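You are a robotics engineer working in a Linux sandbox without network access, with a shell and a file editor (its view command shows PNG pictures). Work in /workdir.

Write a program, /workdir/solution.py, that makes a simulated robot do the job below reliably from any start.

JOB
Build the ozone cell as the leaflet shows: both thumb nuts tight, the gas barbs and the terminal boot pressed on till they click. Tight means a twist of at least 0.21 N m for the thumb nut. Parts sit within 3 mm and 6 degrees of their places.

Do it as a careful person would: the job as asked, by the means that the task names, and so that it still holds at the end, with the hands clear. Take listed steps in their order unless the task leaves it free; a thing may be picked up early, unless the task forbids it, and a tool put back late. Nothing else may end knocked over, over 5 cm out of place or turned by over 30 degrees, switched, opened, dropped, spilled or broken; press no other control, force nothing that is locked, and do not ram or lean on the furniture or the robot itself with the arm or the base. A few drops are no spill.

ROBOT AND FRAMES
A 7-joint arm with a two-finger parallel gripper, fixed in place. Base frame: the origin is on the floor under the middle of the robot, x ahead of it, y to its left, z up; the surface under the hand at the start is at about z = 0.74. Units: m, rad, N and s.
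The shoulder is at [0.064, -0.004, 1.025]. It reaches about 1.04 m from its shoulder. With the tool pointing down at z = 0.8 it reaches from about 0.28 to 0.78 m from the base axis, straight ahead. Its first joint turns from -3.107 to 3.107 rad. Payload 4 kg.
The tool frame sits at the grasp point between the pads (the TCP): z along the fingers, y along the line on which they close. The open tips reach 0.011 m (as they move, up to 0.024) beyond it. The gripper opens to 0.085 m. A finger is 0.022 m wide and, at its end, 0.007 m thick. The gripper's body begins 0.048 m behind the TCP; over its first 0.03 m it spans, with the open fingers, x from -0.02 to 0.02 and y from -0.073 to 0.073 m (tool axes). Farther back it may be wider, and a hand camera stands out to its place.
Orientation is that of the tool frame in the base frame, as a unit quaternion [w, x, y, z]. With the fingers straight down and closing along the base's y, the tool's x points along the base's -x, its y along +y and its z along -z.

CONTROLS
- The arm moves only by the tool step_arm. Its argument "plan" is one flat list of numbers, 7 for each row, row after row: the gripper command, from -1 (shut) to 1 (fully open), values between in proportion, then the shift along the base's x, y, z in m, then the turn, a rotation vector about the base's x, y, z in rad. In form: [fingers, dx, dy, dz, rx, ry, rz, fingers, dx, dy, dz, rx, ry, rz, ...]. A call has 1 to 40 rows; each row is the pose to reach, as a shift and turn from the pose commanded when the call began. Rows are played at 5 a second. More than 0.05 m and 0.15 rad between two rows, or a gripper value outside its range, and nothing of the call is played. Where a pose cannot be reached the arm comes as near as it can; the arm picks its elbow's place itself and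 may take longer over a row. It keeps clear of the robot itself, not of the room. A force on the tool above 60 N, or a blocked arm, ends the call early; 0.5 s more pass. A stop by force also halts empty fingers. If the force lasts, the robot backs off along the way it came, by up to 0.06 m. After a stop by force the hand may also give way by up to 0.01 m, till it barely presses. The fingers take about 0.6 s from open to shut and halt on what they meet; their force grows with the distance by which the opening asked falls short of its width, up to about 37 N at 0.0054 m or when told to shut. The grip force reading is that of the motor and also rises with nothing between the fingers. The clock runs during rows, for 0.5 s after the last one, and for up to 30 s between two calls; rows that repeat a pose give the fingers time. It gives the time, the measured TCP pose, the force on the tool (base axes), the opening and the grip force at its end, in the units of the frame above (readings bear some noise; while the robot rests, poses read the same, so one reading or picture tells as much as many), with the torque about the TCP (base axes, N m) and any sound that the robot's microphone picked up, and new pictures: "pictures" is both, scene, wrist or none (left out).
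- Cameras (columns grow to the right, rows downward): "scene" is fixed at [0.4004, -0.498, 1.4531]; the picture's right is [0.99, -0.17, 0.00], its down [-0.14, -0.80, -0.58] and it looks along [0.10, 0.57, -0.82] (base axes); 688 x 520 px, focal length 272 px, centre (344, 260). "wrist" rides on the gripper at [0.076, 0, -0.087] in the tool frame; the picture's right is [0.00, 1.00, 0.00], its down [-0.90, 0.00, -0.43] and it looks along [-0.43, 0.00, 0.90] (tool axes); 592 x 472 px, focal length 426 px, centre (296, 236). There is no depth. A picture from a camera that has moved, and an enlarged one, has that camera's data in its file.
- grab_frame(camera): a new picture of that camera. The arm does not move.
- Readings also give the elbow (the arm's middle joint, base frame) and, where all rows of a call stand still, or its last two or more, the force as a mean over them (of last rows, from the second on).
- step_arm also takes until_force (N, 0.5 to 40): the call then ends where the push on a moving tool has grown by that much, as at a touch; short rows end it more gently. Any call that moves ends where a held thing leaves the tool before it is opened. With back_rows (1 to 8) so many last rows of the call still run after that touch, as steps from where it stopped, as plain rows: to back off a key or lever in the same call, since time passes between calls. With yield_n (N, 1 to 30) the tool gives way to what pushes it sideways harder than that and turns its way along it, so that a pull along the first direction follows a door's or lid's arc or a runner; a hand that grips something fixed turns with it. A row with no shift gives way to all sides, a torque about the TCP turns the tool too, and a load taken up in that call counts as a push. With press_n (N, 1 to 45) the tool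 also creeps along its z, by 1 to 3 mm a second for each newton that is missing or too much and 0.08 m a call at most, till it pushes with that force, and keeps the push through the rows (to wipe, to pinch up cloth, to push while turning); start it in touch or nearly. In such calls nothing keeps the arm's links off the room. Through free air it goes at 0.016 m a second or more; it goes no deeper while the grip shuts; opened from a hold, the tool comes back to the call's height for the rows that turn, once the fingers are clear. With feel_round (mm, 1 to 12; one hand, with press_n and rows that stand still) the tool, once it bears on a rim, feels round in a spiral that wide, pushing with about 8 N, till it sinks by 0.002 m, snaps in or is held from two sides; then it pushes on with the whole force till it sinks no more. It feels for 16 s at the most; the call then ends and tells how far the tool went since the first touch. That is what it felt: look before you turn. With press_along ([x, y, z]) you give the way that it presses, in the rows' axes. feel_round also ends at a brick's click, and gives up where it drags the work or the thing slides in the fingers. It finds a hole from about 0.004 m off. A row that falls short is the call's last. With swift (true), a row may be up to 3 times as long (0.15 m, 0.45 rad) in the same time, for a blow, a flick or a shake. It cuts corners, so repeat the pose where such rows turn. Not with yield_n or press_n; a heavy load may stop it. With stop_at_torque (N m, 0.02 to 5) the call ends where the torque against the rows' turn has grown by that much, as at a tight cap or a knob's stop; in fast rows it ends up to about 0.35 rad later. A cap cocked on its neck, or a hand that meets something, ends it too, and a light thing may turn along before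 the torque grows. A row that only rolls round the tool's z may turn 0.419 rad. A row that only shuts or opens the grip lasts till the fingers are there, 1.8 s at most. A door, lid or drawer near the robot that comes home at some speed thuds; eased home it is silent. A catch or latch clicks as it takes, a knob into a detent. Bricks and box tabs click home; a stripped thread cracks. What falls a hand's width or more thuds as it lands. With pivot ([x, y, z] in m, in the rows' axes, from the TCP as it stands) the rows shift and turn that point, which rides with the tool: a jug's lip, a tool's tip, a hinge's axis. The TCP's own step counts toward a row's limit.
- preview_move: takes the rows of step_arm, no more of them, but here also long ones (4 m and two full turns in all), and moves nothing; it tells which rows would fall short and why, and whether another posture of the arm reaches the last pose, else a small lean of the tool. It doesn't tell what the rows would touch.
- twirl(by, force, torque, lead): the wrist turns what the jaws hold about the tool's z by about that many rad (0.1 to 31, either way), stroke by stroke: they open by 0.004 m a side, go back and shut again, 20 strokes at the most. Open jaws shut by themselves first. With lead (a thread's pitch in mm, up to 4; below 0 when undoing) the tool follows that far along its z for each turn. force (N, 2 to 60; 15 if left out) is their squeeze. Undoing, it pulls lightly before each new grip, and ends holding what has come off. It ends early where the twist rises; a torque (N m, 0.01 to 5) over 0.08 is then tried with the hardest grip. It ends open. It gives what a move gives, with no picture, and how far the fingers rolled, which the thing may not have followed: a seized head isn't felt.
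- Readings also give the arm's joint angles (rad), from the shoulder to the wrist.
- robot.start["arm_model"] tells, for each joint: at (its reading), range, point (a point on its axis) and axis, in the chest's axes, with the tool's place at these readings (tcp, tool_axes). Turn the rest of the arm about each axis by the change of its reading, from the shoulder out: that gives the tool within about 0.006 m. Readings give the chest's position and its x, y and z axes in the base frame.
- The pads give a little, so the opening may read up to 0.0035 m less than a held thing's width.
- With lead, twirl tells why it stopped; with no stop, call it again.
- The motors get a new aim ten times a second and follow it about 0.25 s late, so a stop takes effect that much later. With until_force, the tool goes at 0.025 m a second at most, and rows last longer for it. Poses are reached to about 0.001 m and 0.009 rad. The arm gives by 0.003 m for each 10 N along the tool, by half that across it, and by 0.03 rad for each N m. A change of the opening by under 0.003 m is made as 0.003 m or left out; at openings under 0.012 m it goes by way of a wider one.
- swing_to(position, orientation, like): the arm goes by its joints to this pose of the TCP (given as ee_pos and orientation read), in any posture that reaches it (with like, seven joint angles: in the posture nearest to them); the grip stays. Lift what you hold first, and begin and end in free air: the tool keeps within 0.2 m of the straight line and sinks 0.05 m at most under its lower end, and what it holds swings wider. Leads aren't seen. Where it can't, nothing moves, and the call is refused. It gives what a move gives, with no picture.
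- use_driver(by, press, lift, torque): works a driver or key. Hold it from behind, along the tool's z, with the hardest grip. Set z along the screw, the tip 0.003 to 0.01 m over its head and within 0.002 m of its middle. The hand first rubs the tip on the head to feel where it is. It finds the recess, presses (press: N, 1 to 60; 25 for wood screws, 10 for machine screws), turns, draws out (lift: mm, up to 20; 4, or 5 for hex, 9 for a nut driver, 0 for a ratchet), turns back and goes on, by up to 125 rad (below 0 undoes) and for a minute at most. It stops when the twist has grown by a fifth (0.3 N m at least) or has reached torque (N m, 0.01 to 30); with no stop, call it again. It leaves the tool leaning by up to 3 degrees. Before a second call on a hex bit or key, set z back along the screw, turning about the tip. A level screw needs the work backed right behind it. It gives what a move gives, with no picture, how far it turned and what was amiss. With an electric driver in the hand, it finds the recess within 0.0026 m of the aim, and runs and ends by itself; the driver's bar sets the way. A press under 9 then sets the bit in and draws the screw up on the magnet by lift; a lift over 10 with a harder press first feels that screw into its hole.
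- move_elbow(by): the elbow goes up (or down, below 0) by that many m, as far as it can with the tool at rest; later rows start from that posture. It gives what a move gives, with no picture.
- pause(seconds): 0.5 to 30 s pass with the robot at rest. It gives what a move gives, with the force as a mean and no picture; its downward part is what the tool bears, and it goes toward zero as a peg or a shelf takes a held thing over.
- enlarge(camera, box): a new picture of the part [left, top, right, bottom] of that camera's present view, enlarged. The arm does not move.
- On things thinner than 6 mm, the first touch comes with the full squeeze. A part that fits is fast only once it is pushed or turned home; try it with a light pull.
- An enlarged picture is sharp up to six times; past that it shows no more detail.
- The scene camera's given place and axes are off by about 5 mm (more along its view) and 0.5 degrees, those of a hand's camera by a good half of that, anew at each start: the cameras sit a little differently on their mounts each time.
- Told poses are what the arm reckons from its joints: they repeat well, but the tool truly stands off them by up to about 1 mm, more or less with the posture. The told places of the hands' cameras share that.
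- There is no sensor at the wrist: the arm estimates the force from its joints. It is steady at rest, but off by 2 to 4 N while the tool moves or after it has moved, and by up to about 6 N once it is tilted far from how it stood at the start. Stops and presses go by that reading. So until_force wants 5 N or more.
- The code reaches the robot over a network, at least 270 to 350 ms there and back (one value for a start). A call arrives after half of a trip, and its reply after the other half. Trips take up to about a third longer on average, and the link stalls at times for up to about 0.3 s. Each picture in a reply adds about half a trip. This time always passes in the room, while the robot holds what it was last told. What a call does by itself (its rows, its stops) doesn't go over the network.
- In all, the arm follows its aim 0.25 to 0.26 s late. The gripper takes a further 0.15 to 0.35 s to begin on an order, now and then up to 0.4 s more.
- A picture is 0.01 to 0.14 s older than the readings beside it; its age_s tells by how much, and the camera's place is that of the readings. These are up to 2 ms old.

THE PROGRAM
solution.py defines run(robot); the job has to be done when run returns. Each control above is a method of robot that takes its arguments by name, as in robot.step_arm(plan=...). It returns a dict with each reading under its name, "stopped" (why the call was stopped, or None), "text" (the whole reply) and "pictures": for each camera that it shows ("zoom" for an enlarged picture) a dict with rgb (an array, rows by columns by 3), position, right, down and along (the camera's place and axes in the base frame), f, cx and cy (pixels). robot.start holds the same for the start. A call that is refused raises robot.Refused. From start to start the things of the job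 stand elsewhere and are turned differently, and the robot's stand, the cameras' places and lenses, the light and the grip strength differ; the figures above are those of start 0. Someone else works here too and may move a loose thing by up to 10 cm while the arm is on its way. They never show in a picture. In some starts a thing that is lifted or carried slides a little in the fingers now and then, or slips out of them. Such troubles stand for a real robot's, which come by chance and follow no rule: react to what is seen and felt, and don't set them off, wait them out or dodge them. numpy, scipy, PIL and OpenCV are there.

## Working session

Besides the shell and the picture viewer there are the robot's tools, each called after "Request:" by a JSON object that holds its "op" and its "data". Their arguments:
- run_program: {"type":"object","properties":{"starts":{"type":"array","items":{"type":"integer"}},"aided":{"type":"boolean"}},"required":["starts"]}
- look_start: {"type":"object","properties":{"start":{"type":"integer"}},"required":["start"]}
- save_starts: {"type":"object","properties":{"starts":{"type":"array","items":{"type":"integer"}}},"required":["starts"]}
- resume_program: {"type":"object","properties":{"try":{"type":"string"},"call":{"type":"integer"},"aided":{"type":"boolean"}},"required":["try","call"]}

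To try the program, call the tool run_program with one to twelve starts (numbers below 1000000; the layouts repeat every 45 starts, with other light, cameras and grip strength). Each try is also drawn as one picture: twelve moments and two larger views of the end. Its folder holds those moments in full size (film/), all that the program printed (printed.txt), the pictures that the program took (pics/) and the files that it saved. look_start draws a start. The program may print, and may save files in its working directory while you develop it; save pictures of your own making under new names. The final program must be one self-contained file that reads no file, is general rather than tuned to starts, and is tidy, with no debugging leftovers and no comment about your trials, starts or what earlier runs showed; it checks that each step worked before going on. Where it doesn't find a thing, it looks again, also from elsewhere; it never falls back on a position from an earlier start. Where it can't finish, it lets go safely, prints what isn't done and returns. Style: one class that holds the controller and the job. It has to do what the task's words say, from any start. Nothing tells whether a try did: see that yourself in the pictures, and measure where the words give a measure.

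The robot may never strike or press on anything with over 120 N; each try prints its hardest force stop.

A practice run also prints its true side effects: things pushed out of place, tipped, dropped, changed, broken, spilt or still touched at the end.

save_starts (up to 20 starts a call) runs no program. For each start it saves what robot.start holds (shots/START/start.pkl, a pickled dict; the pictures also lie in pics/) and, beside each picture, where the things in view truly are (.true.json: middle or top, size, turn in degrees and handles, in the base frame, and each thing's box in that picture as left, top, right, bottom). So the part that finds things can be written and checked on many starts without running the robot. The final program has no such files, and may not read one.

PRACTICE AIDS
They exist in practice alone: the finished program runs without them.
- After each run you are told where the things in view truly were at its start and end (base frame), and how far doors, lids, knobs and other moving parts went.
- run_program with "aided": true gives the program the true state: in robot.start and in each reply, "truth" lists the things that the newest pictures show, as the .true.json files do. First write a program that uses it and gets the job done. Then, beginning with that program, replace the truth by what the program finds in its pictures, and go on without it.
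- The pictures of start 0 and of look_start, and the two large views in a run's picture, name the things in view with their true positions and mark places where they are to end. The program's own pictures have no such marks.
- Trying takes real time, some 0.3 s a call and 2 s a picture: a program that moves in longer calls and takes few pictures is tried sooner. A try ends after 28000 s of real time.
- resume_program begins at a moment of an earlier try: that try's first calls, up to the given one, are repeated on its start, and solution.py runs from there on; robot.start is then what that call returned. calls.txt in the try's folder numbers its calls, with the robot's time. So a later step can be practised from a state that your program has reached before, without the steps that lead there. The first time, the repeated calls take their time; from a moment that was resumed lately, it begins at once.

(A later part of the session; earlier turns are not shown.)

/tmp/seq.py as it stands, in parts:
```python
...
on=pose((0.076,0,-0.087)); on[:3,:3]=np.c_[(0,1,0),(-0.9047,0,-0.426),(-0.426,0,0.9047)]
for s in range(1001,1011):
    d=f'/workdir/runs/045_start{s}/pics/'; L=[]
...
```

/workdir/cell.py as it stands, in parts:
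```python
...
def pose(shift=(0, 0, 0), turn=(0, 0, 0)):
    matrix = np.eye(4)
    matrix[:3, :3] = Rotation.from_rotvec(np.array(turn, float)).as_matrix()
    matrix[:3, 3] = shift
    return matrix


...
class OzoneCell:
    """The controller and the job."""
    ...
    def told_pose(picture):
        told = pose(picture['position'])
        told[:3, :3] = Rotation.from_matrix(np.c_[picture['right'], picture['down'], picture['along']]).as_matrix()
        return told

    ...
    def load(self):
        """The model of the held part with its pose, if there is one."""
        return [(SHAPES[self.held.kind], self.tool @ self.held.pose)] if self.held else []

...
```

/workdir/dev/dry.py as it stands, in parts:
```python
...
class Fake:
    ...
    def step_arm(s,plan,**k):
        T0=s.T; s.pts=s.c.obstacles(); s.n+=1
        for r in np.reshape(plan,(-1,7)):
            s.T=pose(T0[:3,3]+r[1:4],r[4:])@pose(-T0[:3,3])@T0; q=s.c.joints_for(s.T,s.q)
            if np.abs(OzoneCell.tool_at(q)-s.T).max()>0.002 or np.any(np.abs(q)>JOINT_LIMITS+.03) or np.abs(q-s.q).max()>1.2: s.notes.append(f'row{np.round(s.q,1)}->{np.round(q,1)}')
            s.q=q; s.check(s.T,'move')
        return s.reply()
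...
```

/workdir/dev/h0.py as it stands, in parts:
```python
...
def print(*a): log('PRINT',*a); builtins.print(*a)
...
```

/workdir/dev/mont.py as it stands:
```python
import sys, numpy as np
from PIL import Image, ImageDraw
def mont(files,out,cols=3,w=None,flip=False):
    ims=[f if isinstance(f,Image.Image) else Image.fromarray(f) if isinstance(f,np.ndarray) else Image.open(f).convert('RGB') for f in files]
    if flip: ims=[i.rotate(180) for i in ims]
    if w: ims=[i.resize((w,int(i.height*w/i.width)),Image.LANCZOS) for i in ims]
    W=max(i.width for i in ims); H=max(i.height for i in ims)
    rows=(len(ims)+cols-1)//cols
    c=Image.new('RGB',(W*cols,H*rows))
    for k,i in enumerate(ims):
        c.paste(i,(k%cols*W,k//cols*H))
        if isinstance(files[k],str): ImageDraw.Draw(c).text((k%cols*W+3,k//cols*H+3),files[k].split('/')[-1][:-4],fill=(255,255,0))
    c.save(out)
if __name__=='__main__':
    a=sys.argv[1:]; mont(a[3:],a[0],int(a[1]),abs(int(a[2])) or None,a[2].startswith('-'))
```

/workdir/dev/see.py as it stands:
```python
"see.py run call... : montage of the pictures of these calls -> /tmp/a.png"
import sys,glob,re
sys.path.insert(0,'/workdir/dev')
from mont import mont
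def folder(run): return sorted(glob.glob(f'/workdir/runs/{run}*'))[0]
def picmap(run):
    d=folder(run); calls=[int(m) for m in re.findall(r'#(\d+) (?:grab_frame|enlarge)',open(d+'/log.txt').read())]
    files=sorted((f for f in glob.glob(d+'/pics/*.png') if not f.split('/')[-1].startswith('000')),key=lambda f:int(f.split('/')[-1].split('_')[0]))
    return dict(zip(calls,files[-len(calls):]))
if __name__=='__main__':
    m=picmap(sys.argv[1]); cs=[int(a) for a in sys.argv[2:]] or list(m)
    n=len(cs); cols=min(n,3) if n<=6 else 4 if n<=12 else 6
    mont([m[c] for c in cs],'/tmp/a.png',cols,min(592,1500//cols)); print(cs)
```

View /tmp/a.png

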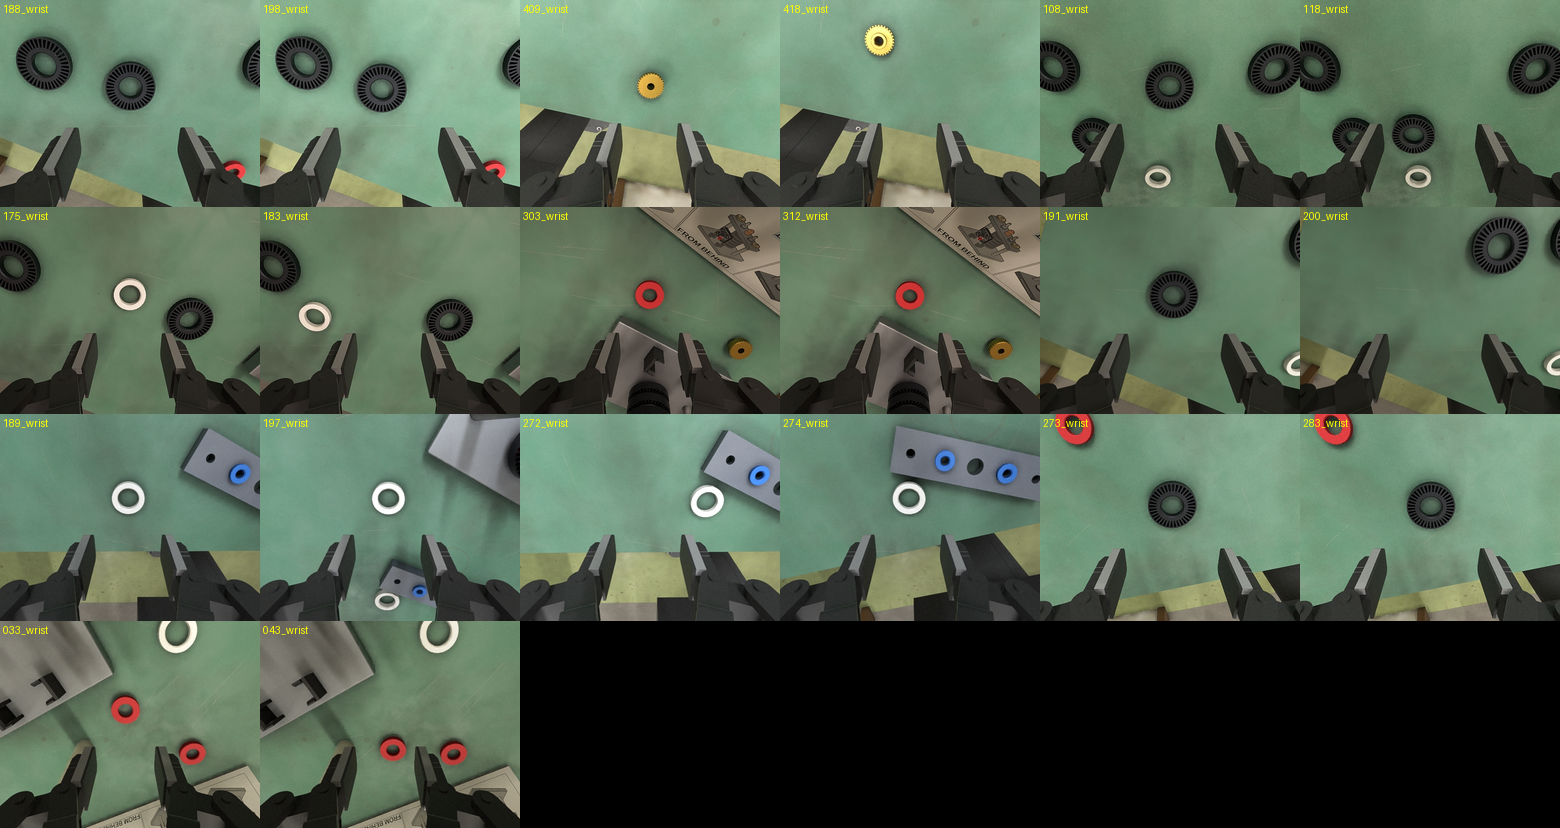

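```bash
cd /workdir; cat > /tmp/rate.py <<'E'
import sys; sys.path[:0]=['/workdir/dev']
from off import *
import os
on=pose((0.076,0,-0.087)); on[:3,:3]=np.c_[(0,1,0),(-0.9047,0,-0.426),(-0.426,0,0.9047)]
for run in ('040','041','043','045'):
    res={}
    for d in sorted(glob.glob(f'/workdir/runs/{run}_start*')):
        fs=sorted(glob.glob(d+'/pics/*_wrist.json'),key=lambda f:int(os.path.basename(f).split('_')[0]))[1:]
        Ts=[OzoneCell.told_pose(json.load(open(f)))@inv(on) for f in fs]
        calls=[l.split() for l in open(d+'/calls.txt')]; g=[i for i,c in enumerate(calls) if c[-1]=='grab_frame']
        n=0
        for k in range(11,len(g)-1):
            if Ts[k][2,3]>0.895: continue
            seq=[(calls[i][-1][:2],float(calls[i][1])-float(calls[i-1][1])) for i in range(g[k]+1,g[k+1])]
            while seq and seq[0][0]=='sw': seq.pop(0)
            if len(seq)>=7 and all(s[0]=='st' for s in seq[:7]) and Ts[k+1][2,3]<0.895 and len(seq)<=10: n+=1
        res[d.split('start')[1]]=n
    print(run,sum(res.values()),res)
E
python3 /tmp/rate.py; sed -n 1,40p dev/slips.py
```

```text
040 19 {'32': 2, '33': 2, '34': 2, '35': 1, '36': 1, '37': 2, '38': 1, '39': 3, '40': 1, '41': 1, '42': 1, '43': 2}
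041 28 {'191': 4, '192': 2, '193': 3, '194': 5, '195': 1, '196': 0, '197': 2, '198': 4, '199': 2, '201': 2, '206': 2, '44': 1}
043 16 {'450': 0, '452': 2, '454': 1, '455': 2, '457': 2, '459': 1, '460': 0, '470': 1, '472': 2, '474': 1, '477': 2, '480': 2}
045 25 {'1000': 2, '1001': 1, '1002': 3, '1003': 2, '1004': 3, '1005': 1, '1006': 2, '1007': 1, '1008': 2, '1009': 1, '1010': 2, '450': 5}
"natural slips by kind; seal grip readings"
import glob,re,collections,sys
n=collections.Counter(); s=collections.Counter(); seal=[]
for d in sorted(sum((glob.glob(f'/workdir/runs/{r}_*') for r in sys.argv[1:]),[])):
    L=open(d+'/log.txt').readlines(); per=[]
    for i,l in enumerate(L):
        if l.startswith('take ('):
            kind=l[6:].split('/')[0]; ok='-> True' in l
            j=i
            while j>0 and not L[j].startswith('plan'): j-=1
            seg=L[j:i]; lift=any('left the tool' in x for x in seg)
            if not ok and not lift: continue
            g=[re.search(r' w (\S+) (\S+)',x).groups() for x in seg if ' w ' in x]
            g=[x for x in g if float(x[1])>1.5]
            k=i+1
            while k<len(L) and not L[k].startswith(('see_held','recover','park')): k+=1
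            tr=ok and k<len(L) and L[k].startswith('recover')
            n[kind]+=1; s[kind]+=lift or tr
            if lift or tr: per.append(kind+('^' if lift else '>'))
            if kind=='seal' and g: seal.append((float(g[0][1]),float(g[0][0]),'LIFT' if lift else 'TRANSIT' if tr else ''))
    print(d.split('/')[-1],per)
print({k:f'{s[k]}/{n[k]}' for k in n})
print(' '.join(f'{f}/{w*1000:.1f}{o}' for f,w,o in sorted(seal)))
```

```bash
cd /workdir; python3 dev/slips.py 025 026 033 038 042 | tail -n 48 | cut -c1-260 | grep -v '^[0-9.]*/[0-9]'
```

```text
025_start0 ['seal^', 'seal^', 'seal^', 'seal^']
025_start1 []
025_start12 ['seal^']
025_start15 []
025_start3 []
025_start4 []
025_start5 []
025_start8 ['head^']
026_start10 []
026_start12 ['seal^', 'disc>', 'seal^', 'head^']
026_start2 ['disc^', 'nut>', 'nut>']
026_start4 []
026_start5 ['seal^']
026_start6 []
026_start7 ['seal^']
026_start9 []
033_start20 ['seal>']
033_start21 []
033_start22 []
033_start23 ['seal^']
033_start24 ['seal^', 'seal>', 'seal^']
033_start25 []
033_start26 []
033_start27 []
033_start28 []
033_start29 ['disc>', 'head>']
033_start30 ['seal^']
033_start31 ['spacer>']
038_start100 []
038_start21 ['seal^']
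038_start26 ['seal^', 'disc>', 'spacer^']
038_start90 []
038_start91 []
038_start92 []
038_start93 []
038_start94 []
038_start95 []
038_start96 []
038_start98 []
038_start99 []
042_start196 []
042_start198 ['tube^']
042_start206 []
042_start43 []
{'seal': '17/92', 'tube': '1/40', 'disc': '4/199', 'spacer': '2/158', 'head': '3/42', 'nut': '2/77', 'boot': '0/42', 'barb': '0/89', 'fan': '0/37'}
```

```bash
cd /workdir; for r in 026 033 038 042; do echo "== $r: takes $(cat runs/${r}_start*/log.txt | grep -c '^take (')  false:"; grep -H '^take (' runs/${r}_start*/log.txt | grep -v 'True' | cut -c1-110; done; sed -i "s/for run in ('040','041','043','045')/for run in sys.argv[1:]/" /tmp/rate.py; python3 /tmp/rate.py 033 038 042; cat dev/h0.py | head -70
```

```text
== 026: takes 156  false:
runs/026_start10/log.txt:take (disc/u[399. 308.]s1.89 T[398.8 307.5 762. ] 0.056) -> False 0.0s
runs/026_start12/log.txt:take (head/u[ 487. -205.]s1.80 T[ 486.7 -205.1  764.5] 0.044) -> False 0.0s
runs/026_start2/log.txt:take (disc/u[535. -16.]s1.83 T[534.6 -16.  761.8] 0.056) -> False 0.0s
runs/026_start9/log.txt:take (disc/u[719. 162.]s1.82 T[718.9 162.3 761.8] 0.056) -> False 0.0s
== 033: takes 230  false:
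runs/033_start21/log.txt:take (disc/u[536.  58.]s1.86 T[535.6  57.8 762. ] 0.056) -> False 0.0s
runs/033_start22/log.txt:take (seal/u[437. 301.]s1.85 T[437.2 301.3 764.7] 0.034) -> False 0.0s
runs/033_start23/log.txt:take (seal/u[ 432. -188.]s1.85 T[ 432.1 -188.4  764.6] 0.034) -> False 0.0s
runs/033_start23/log.txt:take (spacer/u[721. 203.]s1.67 T[721.5 203.2 764.5] 0.038) -> False 0.0s
runs/033_start24/log.txt:take (seal/u[666. 478.]s1.84 T[664.4 476.7 767.1] 0.034) -> False 0.0s
runs/033_start24/log.txt:take (seal/u[757. 181.]s1.77 T[754.5 180.6 766.3] 0.034) -> False 0.0s
runs/033_start25/log.txt:take (spacer/u[438.  66.]s1.84 T[438.   65.9 764.4] 0.038) -> False 0.0s
runs/033_start28/log.txt:take (seal/u[492. 358.]s1.83 T[492.2 357.7 764.6] 0.034) -> False 0.0s
runs/033_start29/log.txt:take (disc/u[595.  60.]s1.74 T[594.5  59.9 762. ] 0.056) -> False 0.0s
runs/033_start30/log.txt:take (spacer/u[411. 117.]s1.73 T[411.  116.9 764.4] 0.038) -> False 0.0s
runs/033_start30/log.txt:take (seal/u[381. 298.]s1.82 T[380.6 298.4 764.6] 0.034) -> False 0.0s
runs/033_start31/log.txt:take (spacer/u[445. -50.]s1.69 T[444.7 -49.5 764.4] 0.038) -> False 0.0s
== 038: takes 218  false:
runs/038_start26/log.txt:take (spacer/u[552. 392.]s1.60 T[552.3 392.1 764.5] 0.038) -> False 0.0s
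runs/038_start92/log.txt:take (disc/u[537. -19.]s1.88 T[536.5 -18.9 762. ] 0.056) -> False 0.0s
runs/038_start98/log.txt:take (seal/u[622. 528.]s1.88 T[621.8 525.8 767.2] 0.034) -> False 0.0s
== 042: takes 80  false:
runs/042_start196/log.txt:take (disc/u[453. 105.]s1.84 T[453.2 104.9 762. ] 0.056) -> False 0.0s
runs/042_start198/log.txt:take (tube/u[ 616. -470.]s1.91 T[ 614.3 -468.5  827. ] 0.024) -> False 0.0s
033 14 {'20': 1, '21': 0, '22': 1, '23': 2, '24': 3, '25': 1, '26': 0, '27': 1, '28': 1, '29': 1, '30': 2, '31': 1}
038 13 {'100': 1, '21': 1, '26': 2, '90': 1, '91': 1, '92': 2, '93': 0, '94': 1, '95': 1, '96': 1, '98': 1, '99': 1}
042 4 {'196': 1, '198': 1, '206': 1, '43': 1}


# ---- dev harness
import pickle, time, os
np.set_printoptions(precision=2, suppress=True, linewidth=170)
LOG=open('log.txt','w')
import builtins
def log(*a): builtins.print(*a,file=LOG,flush=True)
def six(T): return np.r_[T[:3,3]*1000,np.degrees(Rotation.from_matrix(T[:3,:3]).as_rotvec())]
def brief(x):
    if isinstance(x,np.ndarray) and x.shape==(4,4): return 'T'+str((x[:3,3]*1000).round(1))
    if isinstance(x,SimpleNamespace):
        if hasattr(x,'effort'): return f'plan({x.effort:.2f}'+(f' rest={x.rest} lean={np.degrees(np.arccos(-x.tool[2,2].clip(-1,1))):.0f})' if hasattr(x,'tool') else ')')
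        if hasattr(x,'stand'): return f'{x.kind}/{x.rest[0]}{(x.stand[:2,3]*1000).round(0)}s{x.score:.2f}'
        if hasattr(x,'kind'): return x.kind
        return 'model' if hasattr(x,'cones') else 'view'
    if isinstance(x,list) and x and isinstance(x[0],tuple): return f'[{len(x)}]'
    if isinstance(x,(list,tuple)): return '('+' '.join(brief(i) for i in x)+')'
    if isinstance(x,(float,np.floating)): return f'{x:.3g}'
    return str(x)
class Spy:
    def __init__(s,r): s.r=r; s.start=r.start; s.Refused=r.Refused; s.n=0; s.quiet=False; s.states={}; s.last={}
    def __getattr__(s,name):
        def f(**k):
            s.n+=1
            try: r=getattr(s.r,name)(**k)
            except s.Refused as e: log(f'   #{s.n} {name} REFUSED',e,np.round(k.get('like',0),2)); raise
            if r.get('truth'): s.last=r
            if name in('grab_frame','enlarge'): log(f'   #{s.n} {name}'); return r
            if s.quiet: return r
            extra={a:b for a,b in r.items() if not a.startswith('stop') and a not in('truth','text','pictures','stopped','clock','ee_pos','orientation','ft_force','moment','gripper_width','grip_force','joint angles','elbow','chest position','chest axes','arm_model',"joints allow a turn about the tool's z of",'mean force')}
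            log(f'   #{s.n} {name}',f"{len(k['plan'])//7}r" if 'plan' in k else '',{a:b for a,b in k.items() if a not in('plan','position','orientation','like')} or '','t',r.get('clock'),(np.array(r['ee_pos'])*1000),'F',np.round(r.get('mean force',r['ft_force'])),'w',r['gripper_width'],r['grip_force'],(r['stopped'] or '').replace('the force on the tool changed by as much as was asked; the commanded pose now lies on','FORCE;'+' '*99)[:110].strip(),extra or '',(np.array(r['joint angles']),np.round(k['like'],2)) if 'like' in k and abs(np.array(r['joint angles'])-k['like']).max()>0.2 else '')
            return r
        return f
def trace(name,show_args=True):
    g=getattr(OzoneCell,name)
    def f(self,*a,**k):
        t=time.process_time(); r=g(self,*a,**k); log(name,brief(a) if show_args else '','->',brief(r),f'{time.process_time()-t:.1f}s'); return r
    setattr(OzoneCell,name,f)
for n in ('plan','confirm','take','park','search','see_held','see_base','enter','insert','push','rise','tighten','install','find_cell','tamp','tamping','scan','secure','recover','rake'): trace(n)
trace('observe',False)
_fit=OzoneCell.fit
def fit(self,views,model,where,*a,**k):
    T,s=_fit(self,views,model,where,*a,**k)
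    import sys
    who=sys._getframe(1).f_code.co_name
    if who in ('see_held','see_base','see_guide','calibrate'):
        log('      fit',[n for n in SHAPES if SHAPES[n] is model],'d',np.r_[(carry(T,model.middle)-carry(where,model.middle))*1000,np.degrees(turn_between(where,T))],round(s,2))
    return T,s
OzoneCell.fit=fit
STATE=('mat_tint','mirages','astray','snags','drift','on_hand','mount','aim','grip','things','built','cell','held','clutter','inland','clicks')
def save(c,tag):
    pickle.dump({k:getattr(c,k) for k in STATE},open(f'state_{tag}.pkl','wb')); log('== saved',tag,'at call',c.robot.n)
def restore(robot,path):
    c=OzoneCell.__new__(OzoneCell); c.robot=Spy(robot); c.mirages=[]; c.astray=set(); c.snags=np.zeros((0,3)); c.__dict__.update(pickle.load(open(path,'rb')))
    c.note(robot.start if 'ee_pos' in robot.start else robot.pause(seconds=0.5)); return c

_seek=OzoneCell.seek
def seek(self,view,model,where,*a,**k):
    T,s=_seek(self,view,model,where,*a,**k); log('      seek',[n for n in SHAPES if SHAPES[n] is model],'d',np.r_[self.tool[:3,:3].T@(carry(T,model.middle)-carry(where,model.middle))*1000,np.degrees(self.tool[:3,:3].T@turn_between(where,T))],round(s,2)); return T,s
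OzoneCell.seek=seek
_look=OzoneCell.look
def look(self):
    v=_look(self); self.robot.states[self.robot.n]={k:pickle.dumps(getattr(self,k)) for k in STATE+('tool','width') if k not in ('clutter','inland')}; return v
OzoneCell.look=look
_install=OzoneCell.install
def install(self,step):
    k=[i for i,s in enumerate(STEPS) if s is step][0]; log('==== step',k,step.kind); save(self,f'step{k}'); return _install(self,step)
OzoneCell.install=install
def print(*a): log('PRINT',*a); builtins.print(*a)
```

```bash
cd /workdir; for x in "038_start92" "042_start196" "042_start198" "038_start26"; do echo "=== $x"; n=$(grep -n '^take (.*False' runs/$x/log.txt | head -1 | cut -d: -f1); sed -n "$((n-8)),$((n+8))p" runs/$x/log.txt | grep -v '^      ' | cut -c1-170; done; grep -n "stop\|force" runs/045_start1008/calls.txt | head
```

```text
=== 038_start92
confirm (disc/u[536. -18.]s1.78) -> disc/u[537. -19.]s1.88 0.2s
plan (disc/u[537. -19.]s1.88 disc) -> plan(0.20 rest=None lean=0) 0.7s
   #88 step_arm 4r  t 185.3 [536.2 -17.2 787.3] F [-1.  1.  1.] w 0.0645 0.1   
   #89 step_arm 1r {'until_force': 8} t 187.2 [535.9 -17.3 762.1] F [-1.  0.  2.] w 0.0645 0.0   
   #90 step_arm 1r  t 189.1 [536.3 -17.8 763.5] F [-1.  0.  4.] w 0.0 34.5   
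   #91 step_arm 2r  t 190.3 [536.3 -17.8 763.5] F [-0.  0.  5.] w 0.0 34.4   
   #92 step_arm 1r  t 192.6 [536.2 -17.7 763.7] F [-0.  1.  1.] w 0.064 0.1   
   #93 step_arm 3r  t 194.1 [536.6 -17.2 862.7] F [-2. -0. -1.] w 0.064 0.0   
take (disc/u[537. -19.]s1.88 T[536.5 -18.9 762. ] 0.056) -> False 0.0s
plan (disc/u[537. -19.]s1.88 disc) -> plan(0.20 rest=None lean=0) 0.6s
   #94 step_arm 1r  t 195.8 [536.4 -17.3 862.2] F [-2. -0. -1.] w 0.064 0.2   
   #95 grab_frame
=== 042_start196
observe  -> (disc/u[453. 105.]s1.84 fan/u[315.  82.]s1.46) 0.5s
confirm (disc/u[453. 105.]s1.75) -> disc/u[453. 105.]s1.84 0.5s
plan (disc/u[453. 105.]s1.84 disc) -> plan(0.29 rest=None lean=0) 1.0s
   #110 step_arm 4r  t 202.8 [452.8 106.7 787.3] F [-0. -2.  1.] w 0.0644 0.1   
   #111 step_arm 1r {'until_force': 8} t 204.9 [453.2 106.6 767.7] F [-1. -2.  2.] w 0.0648 0.0 stopped in row 1: FORCE;  
   #112 step_arm 3r  t 206.3 [451.2 105.6 862.4] F [ 1.  0. -1.] w 0.0644 0.0   
take (disc/u[453. 105.]s1.84 T[453.2 104.9 762. ] 0.056) -> False 0.0s
plan (disc/u[453. 105.]s1.84 disc) -> plan(0.44 rest=None lean=0) 0.9s
   #113 swing_to   t 210.5 [452.3 106.  861.4] F [-0. -2. -1.] w 0.0644 0.1   
   #114 grab_frame
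observe  -> (disc/u[440. 158.]s1.76 spacer/u[463. 240.]s1.65) 0.6s
=== 042_start198
plan (tube/u[ 616. -470.]s1.91 tube) -> plan(1.41 rest=None lean=10) 1.2s
   #110 step_arm 4r  t 196.8 [ 613.4 -467.5  852.2] F [ 0.  0. -0.] w 0.0326 0.1   
   #111 step_arm 1r {'until_force': 8} t 198.7 [ 613.5 -467.6  826.3] F [-1.  0.  1.] w 0.0326 0.0   
   #112 step_arm 1r  t 200.2 [ 613.5 -467.6  826.4] F [-1.  0.  1.] w 0.0233 28.8   
   #113 step_arm 2r  t 201.4 [ 613.5 -467.6  826.4] F [-1.  0.  1.] w 0.0233 29.2   
   #114 step_arm 5r  t 203.1 [ 613.3 -467.   905.6] F [-0. -0.  1.] w 0.0 21.9 stopped in row 5: the held thing left the tool; the commanded pose is now the measured one 
   #115 step_arm 1r  t 204.7 [ 613.3 -466.9  905.5] F [-0. -0.  1.] w 0.0318 0.0   
   #116 step_arm 1r  t 205.8 [ 612.7 -468.   925.9] F [-1. -0.  0.] w 0.0318 0.0   
take (tube/u[ 616. -470.]s1.91 T[ 614.3 -468.5  827. ] 0.024) -> False 0.0s
plan (tube/u[ 616. -470.]s1.91 tube) -> plan(1.41 rest=None lean=10) 1.2s
   #117 step_arm 1r  t 208.0 [ 612.8 -468.   926.3] F [-1. -0.  1.] w 0.0318 0.1   
   #118 grab_frame
observe  -> (tube/u[ 617. -469.]s1.92) 0.1s
confirm (tube/u[ 616. -470.]s1.91) -> tube/u[ 617. -469.]s1.92 0.2s
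plan (tube/u[ 617. -469.]s1.92 tube) -> plan(1.41 rest=None lean=10) 1.2s
   #119 step_arm 4r  t 211.5 [ 614.  -467.4  852.4] F [-1.  0.  0.] w 0.0318 0.0   
   #120 step_arm 1r {'until_force': 8} t 213.4 [ 613.9 -467.1  826.8] F [-1.  1.  1.] w 0.0318 0.1   
=== 038_start26
plan (spacer/u[552. 392.]s1.60 spacer) -> plan(0.46 rest=None lean=0) 1.1s
   #117 step_arm 4r  t 252.1 [551.9 391.4 791.4] F [-0.  0. -0.] w 0.0456 0.1   
   #118 step_arm 1r {'until_force': 8} t 254.0 [551.4 391.1 764.6] F [ 0. -1. -0.] w 0.0456 0.1   
   #119 step_arm 1r  t 256.0 [551.5 391.1 765. ] F [ 0. -1. -0.] w 0.0367 39.0   
   #120 step_arm 2r  t 257.2 [551.5 391.1 765. ] F [ 0. -1. -0.] w 0.0367 39.2   
   #121 step_arm 5r  t 258.7 [551.3 390.7 834.2] F [ 0.  1. -0.] w 0.0 31.1 stopped in row 4: the held thing left the tool; the commanded pose is now the measured one  
   #122 step_arm 1r  t 260.4 [551.3 390.7 834. ] F [ 0.  1. -0.] w 0.0464 0.1   
   #123 step_arm 1r  t 261.5 [551.7 391.5 863.8] F [-0. -1. -1.] w 0.0464 0.0   
take (spacer/u[552. 392.]s1.60 T[552.3 392.1 764.5] 0.038) -> False 0.0s
plan (spacer/u[718.  80.]s1.62 spacer) -> plan(0.41 rest=None lean=0) 1.1s
   #124 swing_to   t 265.3 [717.9  78.8 864.2] F [-0.  1. -0.] w 0.0464 0.0   
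   #125 grab_frame
```

```bash
cd /workdir; cmp solution.py runs/045_start1010/solution.py && echo "solution.py is the version tried"; grep -nE "open\(|pickle|truth|import os|imread|imwrite|sleep" solution.py; grep -niE "#.*(trial|run [0-9]|start [0-9]|debug|todo)" solution.py; grep -c "print(" solution.py; python3 -m pyflakes solution.py 2>&1 | head -3
sed -i 's/for s in range(1001,1011)/for s in (450,)/' /tmp/seq.py; python3 /tmp/seq.py; python3 - <<'E'
calls=[l.split() for l in open('runs/045_start450/calls.txt')]
g=[i for i,c in enumerate(calls) if c[-1]=='grab_frame']
for i,j in zip(g[11:16],g[12:17]): print([(calls[k][-1][:2],round(float(calls[k][1])-float(calls[k-1][1]),1)) for k in range(i+1,j)])
E
```

```text
solution.py is the version tried
3
python3.13: No module named pyflakes
450  34P 44P 54P 65PHHHHHH 94P 103P 106Pcc 147Pcc 173Pcc 194Pcc 226Pcc 247Pcc 267Pcc 286Pcc 304Pcc 322Pcc 340Pcc 358Pcc 397Pcc 424Pccc 459Pccc 509Pcc 537Pcc 559Pcc 587PccH
[('st', 2.2), ('st', 2.0), ('st', 2.4), ('st', 2.0), ('st', 1.4), ('st', 1.6), ('st', 1.3)]
[('st', 2.2), ('st', 2.0), ('st', 1.6), ('st', 0.9), ('st', 1.5), ('st', 1.6), ('st', 1.3)]
[('st', 2.2), ('st', 2.0), ('st', 1.4), ('st', 0.9), ('st', 1.7), ('st', 1.5), ('st', 1.0), ('st', 1.3)]
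[('st', 2.3), ('st', 1.9), ('st', 2.5), ('st', 1.5), ('st', 1.8), ('sw', 3.8), ('st', 1.4), ('st', 2.0), ('sw', 2.3)]
[('st', 1.6)]
```

```bash
cd /workdir; python3 dev/slips.py 033 038 042 | tail -n 1 | fold -w 200; echo; python3 dev/slips.py 025 026 | tail -n 1 | fold -w 200; python3 - <<'E'
import sys; sys.path[:0]=['/workdir/dev']
from mont import mont
mont([f'runs/045_start450/pics/{n:03d}_wrist.png' for n in (34,44,54,65,88,90,94,103,106)],'/tmp/a.png',5,300)
E
for x in 033_start22 033_start28 038_start98; do echo "=== $x"; n=$(grep -n '^take (seal.*False' runs/$x/log.txt | head -1 | cut -d: -f1); sed -n "$((n-7)),$((n+5))p" runs/$x/log.txt | grep -v '^      ' | cut -c1-150; done
```

```text
3.9/31.3 4.0/31.1 4.0/31.9 4.2/32.0 4.3/31.2 4.4/31.8 4.4/31.9 4.4/32.6 4.5/31.1 4.5/31.7 4.5/32.4TRANSIT 4.6/31.1LIFT 4.6/31.7 4.6/31.9 4.7/31.1 4.8/31.3 4.8/31.7 4.9/31.9 5.0/31.7 5.1/31.2 5.1/31.6 
5.1/31.6 5.1/31.9 5.2/31.1 5.4/31.2 5.4/32.0 5.5/30.9 5.5/32.1 5.6/31.4 5.7/31.3 5.7/32.0 5.8/31.1TRANSIT 5.8/31.8 5.8/32.1 5.8/32.1 5.9/30.9 5.9/31.7 6.0/31.8 6.0/32.0 6.0/32.0 6.1/31.7 6.1/31.7 6.2/
32.4 6.3/31.7 6.4/32.0 6.5/31.6 6.5/31.8 6.8/32.0 6.9/31.2 6.9/31.9 7.0/32.0 7.1/32.0 7.3/31.5 8.7/30.8LIFT 10.7/30.8 11.7/30.4 12.1/30.3LIFT 12.6/30.4LIFT 14.5/30.7LIFT 33.1/28.8LIFT

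2.8/29.6LIFT 4.0/31.0LIFT 4.1/32.0 4.2/32.3 4.3/31.6 4.5/31.6LIFT 4.7/31.4 5.0/32.0 5.3/31.6 5.4/31.6 5.4/32.4 5.6/32.0 5.6/32.4 5.7/31.7 5.8/31.7 5.9/31.6 6.0/31.6LIFT 6.1/32.0 6.2/31.6 6.2/31.7 6.2/
31.7 6.2/32.8LIFT 6.3/31.6 6.4/31.3 6.4/31.6 6.4/32.0 6.5/32.0 6.9/32.4LIFT 7.2/31.7LIFT 7.5/32.0LIFT 8.8/31.6 14.2/30.8LIFT
=== 033_start22
confirm (seal/u[438. 301.]s1.82) -> seal/u[437. 301.]s1.85 0.7s
plan (seal/u[437. 301.]s1.85 seal) -> plan(0.21 rest=None lean=0) 0.4s
   #26 step_arm 4r  t 71.6 [437.7 301.9 791.9] F [-0. -0.  0.] w 0.0419 0.1   
   #27 step_arm 1r {'until_force': 8} t 73.5 [437.2 301.6 765.3] F [-0. -1. -0.] w 0.0419 0.0   
   #28 step_arm 1r  t 75.0 [437.3 301.6 765.6] F [-0. -1. -0.] w 0.0301 0.1   
   #29 step_arm 1r  t 76.4 [437.3 301.6 765.6] F [-0. -1. -0.] w 0.0419 0.0   
   #30 step_arm 3r  t 78.6 [437.6 301.8 864.6] F [-2. -1.  1.] w 0.0419 0.0   
take (seal/u[437. 301.]s1.85 T[437.2 301.3 764.7] 0.034) -> False 0.0s
plan (seal/u[437. 301.]s1.85 seal) -> plan(0.21 rest=None lean=0) 0.4s
   #31 step_arm 1r  t 80.1 [437.6 301.8 864.5] F [-2. -1.  1.] w 0.0419 0.0   
   #32 grab_frame
=== 033_start28
confirm (seal/u[493. 358.]s1.77) -> seal/u[492. 358.]s1.83 0.1s
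plan (seal/u[492. 358.]s1.83 seal) -> plan(0.06 rest=None lean=0) 0.2s
   #232 step_arm 4r  t 457.9 [493.6 357.7 792. ] F [ 1. -0.  0.] w 0.0416 0.1   
   #233 step_arm 1r {'until_force': 8} t 459.9 [493.8 358.  764.9] F [ 0. -1. -0.] w 0.0416 0.2   
   #234 step_arm 1r  t 461.4 [493.7 357.9 764.7] F [ 0. -1. -0.] w 0.0297 0.1   
   #235 step_arm 1r  t 462.9 [493.8 358.  764.8] F [ 0. -1. -0.] w 0.0416 0.0   
   #236 step_arm 3r  t 464.5 [494.1 358.3 865.7] F [-1. -1.  0.] w 0.0416 0.0   
take (seal/u[492. 358.]s1.83 T[492.2 357.7 764.6] 0.034) -> False 0.0s
plan (seal/u[492. 358.]s1.83 seal) -> plan(0.06 rest=None lean=0) 0.2s
   #237 step_arm 1r  t 465.7 [493.9 358.1 865. ] F [-0. -1.  0.] w 0.0416 0.0   
   #238 grab_frame
observe  -> (seal/u[560. 315.]s1.84) 0.1s
=== 038_start98
plan (seal/u[622. 528.]s1.88 seal) -> plan(1.23 rest=None lean=20) 0.2s
   #26 step_arm 4r  t 72.1 [623.3 524.4 794.3] F [ 1. -2. -0.] w 0.0416 0.1   
   #27 step_arm 1r {'until_force': 8} t 74.1 [623.5 524.5 767.5] F [ 1. -2.  1.] w 0.0416 0.1   
   #28 step_arm 1r  t 75.4 [623.4 524.4 767.6] F [ 1. -2.  1.] w 0.0297 0.1   
   #29 step_arm 2r  t 76.6 [623.4 524.4 767.5] F [ 1. -2.  1.] w 0.0297 0.1   
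   #30 step_arm 1r  t 78.2 [623.4 524.3 767.6] F [ 1. -2.  1.] w 0.0416 0.1   
   #31 step_arm 3r  t 79.7 [623.2 524.6 867.9] F [ 1. -3. -0.] w 0.0416 0.0   
take (seal/u[622. 528.]s1.88 T[621.8 525.8 767.2] 0.034) -> False 0.0s
plan (seal/u[622. 528.]s1.88 seal) -> plan(1.23 rest=None lean=20) 0.2s
   #32 step_arm 1r  t 81.0 [623.2 524.6 867.5] F [-0. -3. -0.] w 0.0416 0.0   
   #33 grab_frame
observe  -> (seal/u[548. 524.]s1.82 spacer/u[700. 542.]s1.77) 0.2s
```

View /tmp/a.png

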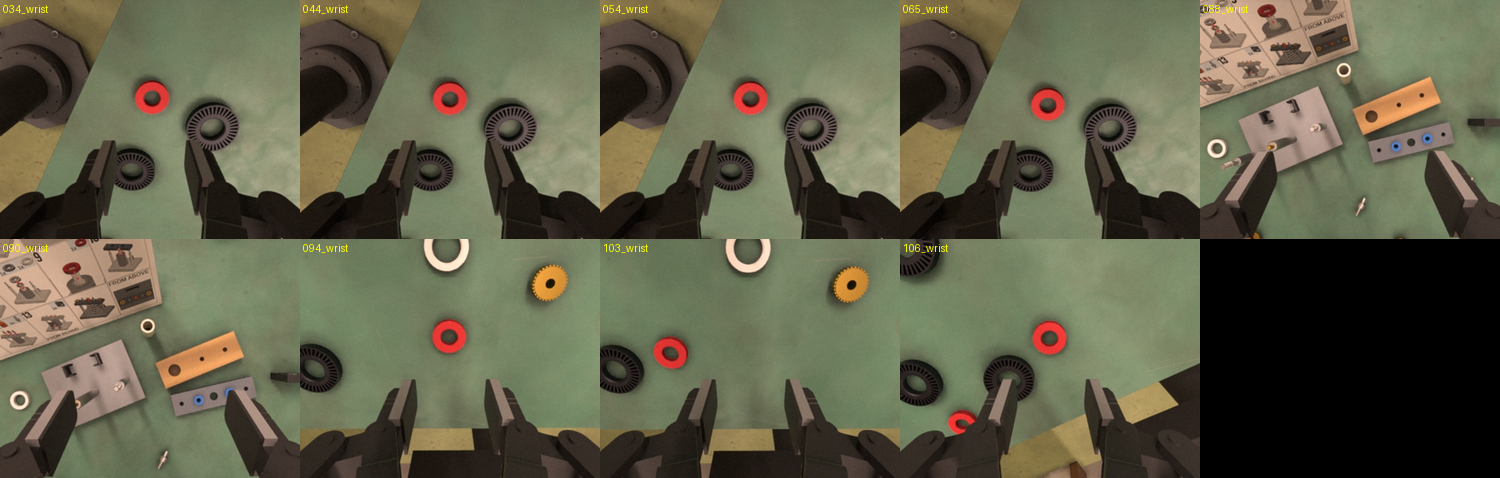

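```bash
cd /workdir; sed -n 22,34p runs/045_start450/calls.txt; cat > solution.py <<'E'
def run(robot):
    def go(mm, rows=1, dz=0.0):
        r = robot.step_arm(plan=[2 * mm / 85 - 1, 0, 0, dz, 0, 0, 0] * rows)
        return f"{mm}:{r['gripper_width']*1000:.1f}/{r['grip_force']}"
    print(robot.start['ee_pos'], robot.start['gripper_width'])
    for mm in (30, 30, 30, 30, 30, 30, 28, 28, 28, 26, 26):
        print(go(mm), go(mm, 2), go(mm, 2), go(42))
E
```

```text
22 54.6 s grab_frame
23 64.3 s step_arm
24 68.9 s swing_to
25 69.3 s grab_frame
26 71.5 s step_arm
27 73.5 s step_arm
28 75.9 s step_arm
29 77.9 s step_arm
30 79.3 s step_arm
31 80.9 s step_arm
32 82.2 s step_arm
33 82.6 s grab_frame
34 84.8 s step_arm
```

Request:
{"op": "resume_program", "data": {"try": "runs/045_start450", "call": 27}}

```text
start 450: the program ran to its end; ended at 140 s after 44 calls; force stops 0; side effects: none; picture: runs/046_start450/film.png
truly, at the start (base frame, m): cell base middle [0.624, -0.101, 0.819], turned -90.0 degrees; tube seal middle [0.398, 0.15, 0.744], turned 107.0 degrees; tube seal middle [0.336, 0.389, 0.744], turned -118.0 degrees; ceramic tube middle [0.685, -0.247, 0.782], turned 139.0 degrees; cooling disc middle [0.41, 0.392, 0.745], turned 178.0 degrees; cell spacer middle [0.479, 0.152, 0.744], turned 131.0 degrees; cooling disc middle [0.361, 0.298, 0.745], turned 86.0 degrees; cell spacer middle [0.323, -0.111, 0.744], turned -146.0 degrees; cooling disc middle [0.519, 0.298, 0.745], turned 129.0 degrees; cell spacer middle [0.653, 0.06, 0.744], turned -62.0 degrees; cooling disc middle [0.665, 0.355, 0.745], turned -86.0 degrees; cell spacer middle [0.525, 0.452, 0.744], turned -1.0 degrees; cooling disc middle [0.616, 0.216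, 0.745], turned 106.0 degrees; cell head middle [0.509, -0.32, 0.75], turned -99.0 degrees; cell fan middle [0.487, -0.478, 0.77], turned -114.0 degrees; thumb nut middle [0.45, 0.061, 0.747], turned 22.0 degrees
truly, at the end (base frame, m): cell base middle [0.624, -0.101, 0.819], turned -90.0 degrees; tube seal middle [0.398, 0.15, 0.744], turned 107.0 degrees; tube seal middle [0.337, 0.39, 0.744], turned -116.0 degrees; ceramic tube middle [0.685, -0.247, 0.782], turned 139.0 degrees; cooling disc middle [0.41, 0.392, 0.745], turned 178.0 degrees; cell spacer middle [0.479, 0.152, 0.744], turned 131.0 degrees; cooling disc middle [0.361, 0.298, 0.745], turned 86.0 degrees; cell spacer middle [0.323, -0.111, 0.744], turned -146.0 degrees; cooling disc middle [0.519, 0.298, 0.745], turned 129.0 degrees; cell spacer middle [0.653, 0.06, 0.744], turned -62.0 degrees; cooling disc middle [0.665, 0.355, 0.745], turned -86.0 degrees; cell spacer middle [0.525, 0.452, 0.744], turned -1.0 degrees; cooling disc middle [0.616, 0.216, 0.745], turned 106.0 degrees; cell head middle [0.509, -0.32, 0.75], turned -99.0 degrees; cell fan middle [0.487, -0.478, 0.77], turned -114.0 degrees; thumb nut middle [0.45, 0.061, 0.747], turned 22.0 degrees
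[0.336, 0.3891, 0.7647] 0.0421
30:30.8/13.3 30:32.7/1.0 30:32.7/7.8 42:42.1/0.1
30:40.0/1.5 30:32.1/8.4 30:31.6/6.8 42:42.4/0.0
30:32.7/0.3 30:32.7/2.3 30:32.1/6.9 42:42.4/0.1
30:28.1/24.6 30:31.3/9.0 30:40.0/0.0 42:41.6/0.1
30:31.6/6.4 30:31.6/6.4 30:32.1/6.6 42:42.4/0.0
30:28.1/24.2 30:33.2/1.2 30:32.7/0.1 42:42.4/0.1
28:30.5/11.1 28:30.5/11.1 28:30.5/10.4 42:42.1/0.0
28:30.5/13.9 28:30.5/11.8 28:30.5/11.3 42:42.4/0.0
28:30.0/12.8 28:30.0/12.8 28:30.0/13.0 42:42.4/0.0
26:29.2/17.1 26:29.2/16.6 26:29.2/17.1 42:42.4/0.0
26:28.9/19.4 26:29.2/15.6 26:29.2/16.6 42:42.4/0.1
```

```bash
cd /workdir; cp dev/solution_044.py solution.py; cmp solution.py runs/045_start1010/solution.py && echo restored
```

```text
restored
```

```bash
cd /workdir
for s in 1001 1002 1004 1008 1009; do echo $s $(grep -n grab_frame runs/045_start$s/calls.txt | sed -n 12p | cut -d: -f1) $(n=$(grep -n grab_frame runs/045_start$s/calls.txt | sed -n 12p | cut -d: -f1); sed -n "$((n)),$((n+6))p" runs/045_start$s/calls.txt | tr '\n' ';'); done
cat > solution.py <<'E'
def run(robot):
    def go(mm, rows=1, dz=0.0):
        r = robot.step_arm(plan=[2 * mm / 85 - 1, 0, 0, dz, 0, 0, 0] * rows)
        return f"{r['gripper_width']*1000:.1f}/{r['grip_force']:.0f}"
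    print(robot.start['ee_pos'], robot.start['gripper_width'])
    for mm in (30, 28, 26):
        line = []
        for _ in range(6):
            line += [go(mm), go(mm, 2), go(mm, 4), '|']
            go(42)
        print(mm, *line)
E
```

```text
1001 25 25 65.7 s grab_frame;26 68.1 s step_arm;27 70.0 s step_arm;28 71.4 s step_arm;29 72.6 s step_arm;30 75.2 s step_arm;31 82.3 s swing_to;
1002 25 25 64.2 s grab_frame;26 66.5 s step_arm;27 68.5 s step_arm;28 69.9 s step_arm;29 71.2 s step_arm;30 73.0 s step_arm;31 74.5 s step_arm;
1004 27 27 75.0 s grab_frame;28 77.7 s step_arm;29 79.7 s step_arm;30 81.2 s step_arm;31 82.0 s step_arm;32 83.9 s step_arm;33 85.5 s step_arm;
1008 25 25 67.2 s grab_frame;26 70.2 s step_arm;27 72.2 s step_arm;28 73.6 s step_arm;29 74.9 s step_arm;30 76.8 s step_arm;31 84.4 s swing_to;
1009 25 25 67.4 s grab_frame;26 69.7 s step_arm;27 71.7 s step_arm;28 73.5 s step_arm;29 74.8 s step_arm;30 77.1 s step_arm;31 82.9 s swing_to;
```

Request:
{"op": "resume_program", "data": {"try": "runs/045_start1004", "call": 29}}

```text
start 1004: the program ran to its end; ended at 198 s after 72 calls; force stops 0; side effects: none; picture: runs/047_start1004/film.png
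truly, at the start (base frame, m): cell base middle [0.539, 0.109, 0.819], turned -92.0 degrees; tube seal middle [0.516, -0.04, 0.744], turned 36.0 degrees; tube seal middle [0.649, 0.178, 0.744], turned -76.0 degrees; ceramic tube middle [0.655, -0.034, 0.782], turned -169.0 degrees; cooling disc middle [0.633, 0.259, 0.745], turned -175.0 degrees; cell spacer middle [0.491, 0.395, 0.744], turned -103.0 degrees; cooling disc middle [0.5, 0.313, 0.745], turned -100.0 degrees; cell spacer middle [0.365, 0.001, 0.744], turned -137.0 degrees; cooling disc middle [0.391, 0.419, 0.745], turned 31.0 degrees; cell spacer middle [0.367, 0.55, 0.744], turned 148.0 degrees; cooling disc middle [0.455, 0.525, 0.745], turned -111.0 degrees; cell spacer middle [0.654, 0.346, 0.744], turned -24.0 degrees; cooling disc middle [0.699, 0.432, 0.745], turned -157.0 degrees; cell head middle [0.43, -0.135, 0.75], turned -92.0 degrees; cell fan middle [0.366, -0.249, 0.77], turned -123.0 degrees; thumb nut middle [0.643, 0.036, 0.747], turned 75.0 degrees
truly, at the end (base frame, m): cell base middle [0.539, 0.109, 0.819], turned -92.0 degrees; tube seal middle [0.519, -0.04, 0.744], turned 45.0 degrees; tube seal middle [0.649, 0.178, 0.744], turned -76.0 degrees; ceramic tube middle [0.655, -0.034, 0.782], turned -169.0 degrees; cooling disc middle [0.633, 0.259, 0.745], turned -175.0 degrees; cell spacer middle [0.491, 0.395, 0.744], turned -103.0 degrees; cooling disc middle [0.5, 0.313, 0.745], turned -100.0 degrees; cell spacer middle [0.365, 0.001, 0.744], turned -137.0 degrees; cooling disc middle [0.391, 0.419, 0.745], turned 31.0 degrees; cell spacer middle [0.367, 0.55, 0.744], turned 148.0 degrees; cooling disc middle [0.455, 0.525, 0.745], turned -111.0 degrees; cell spacer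 middle [0.654, 0.346, 0.744], turned -24.0 degrees; cooling disc middle [0.699, 0.432, 0.745], turned -157.0 degrees; cell head middle [0.43, -0.135, 0.75], turned -92.0 degrees; cell fan middle [0.366, -0.249, 0.77], turned -123.0 degrees; thumb nut middle [0.643, 0.036, 0.747], turned 75.0 degrees
[0.5155, -0.0403, 0.7642] 0.0425
30 28.4/26 32.8/2 31.1/7 | 40.0/0 38.0/2 32.0/4 | 27.5/22 33.1/0 32.8/0 | 28.1/24 32.8/0 34.0/0 | 31.7/6 31.7/5 31.7/6 | 32.0/5 30.8/1 30.4/0 |
28 30.4/12 30.1/10 30.1/10 | 30.1/11 30.1/11 30.1/11 | 29.5/10 30.4/9 30.4/9 | 30.4/9 30.1/10 30.1/10 | 26.8/27 30.8/10 30.1/9 | 27.2/29 30.1/14 29.5/9 |
26 28.8/13 28.8/13 28.8/13 | 28.8/13 28.8/14 28.8/14 | 28.8/13 28.8/13 28.8/13 | 28.8/13 28.8/13 28.8/13 | 28.8/12 28.8/14 28.8/14 | 28.8/13 28.8/13 28.8/13 |
```

Request:
{"op": "resume_program", "data": {"try": "runs/045_start1001", "call": 27}}

```text
start 1001: the program ran to its end; ended at 173 s after 72 calls; force stops 0; side effects: none; picture: runs/048_start1001/film.png
truly, at the start (base frame, m): cell base middle [0.516, 0.116, 0.819], turned -10.0 degrees; tube seal middle [0.669, 0.228, 0.744], turned 61.0 degrees; tube seal middle [0.718, 0.428, 0.744], turned -96.0 degrees; ceramic tube middle [0.696, -0.162, 0.782], turned -30.0 degrees; cooling disc middle [0.359, 0.409, 0.745], turned -156.0 degrees; cell spacer middle [0.455, 0.291, 0.744], turned -13.0 degrees; cooling disc middle [0.464, 0.42, 0.745], turned -179.0 degrees; cell spacer middle [0.375, 0.172, 0.744], turned 164.0 degrees; cooling disc middle [0.551, 0.379, 0.745], turned 5.0 degrees; cell spacer middle [0.555, 0.46, 0.744], turned 148.0 degrees; cooling disc middle [0.397, 0.603, 0.745], turned -40.0 degrees; cell spacer middle [0.521, 0.289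, 0.744], turned -55.0 degrees; cooling disc middle [0.644, 0.499, 0.745], turned 140.0 degrees; cell head middle [0.656, -0.004, 0.75], turned -91.0 degrees; cell fan middle [0.334, -0.311, 0.77], turned -99.0 degrees; thumb nut middle [0.427, -0.207, 0.747], turned -11.0 degrees
truly, at the end (base frame, m): cell base middle [0.516, 0.116, 0.819], turned -10.0 degrees; tube seal middle [0.668, 0.229, 0.744], turned 61.0 degrees; tube seal middle [0.718, 0.428, 0.744], turned -96.0 degrees; ceramic tube middle [0.696, -0.162, 0.782], turned -30.0 degrees; cooling disc middle [0.359, 0.409, 0.745], turned -156.0 degrees; cell spacer middle [0.455, 0.291, 0.744], turned -13.0 degrees; cooling disc middle [0.464, 0.42, 0.745], turned -179.0 degrees; cell spacer middle [0.375, 0.172, 0.744], turned 164.0 degrees; cooling disc middle [0.551, 0.379, 0.745], turned 5.0 degrees; cell spacer middle [0.555, 0.46, 0.744], turned 148.0 degrees; cooling disc middle [0.397, 0.603, 0.745], turned -40.0 degrees; cell spacer middle [0.521, 0.289, 0.744], turned -55.0 degrees; cooling disc middle [0.644, 0.499, 0.745], turned 140.0 degrees; cell head middle [0.656, -0.004, 0.75], turned -91.0 degrees; cell fan middle [0.334, -0.311, 0.77], turned -99.0 degrees; thumb nut middle [0.427, -0.207, 0.747], turned -11.0 degrees
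[0.669, 0.2274, 0.7649] 0.0424
30 32.4/4 32.4/5 32.4/5 | 32.4/6 32.4/6 32.4/5 | 31.9/6 31.9/6 31.9/5 | 31.9/6 31.9/6 31.9/6 | 31.9/7 31.9/6 31.9/6 | 31.9/6 31.9/6 31.9/6 |
28 31.2/9 31.2/9 31.2/10 | 31.2/9 31.2/10 31.2/9 | 31.2/9 31.2/10 31.2/10 | 31.2/9 31.2/9 31.2/10 | 31.2/10 31.2/10 31.2/9 | 31.2/9 31.2/9 31.2/10 |
26 30.4/13 30.4/13 30.4/13 | 30.4/13 30.4/13 30.4/13 | 30.4/12 30.4/13 30.4/13 | 30.4/13 30.4/12 30.4/13 | 30.4/13 30.4/12 30.4/13 | 30.4/12 30.4/12 30.4/13 |
```

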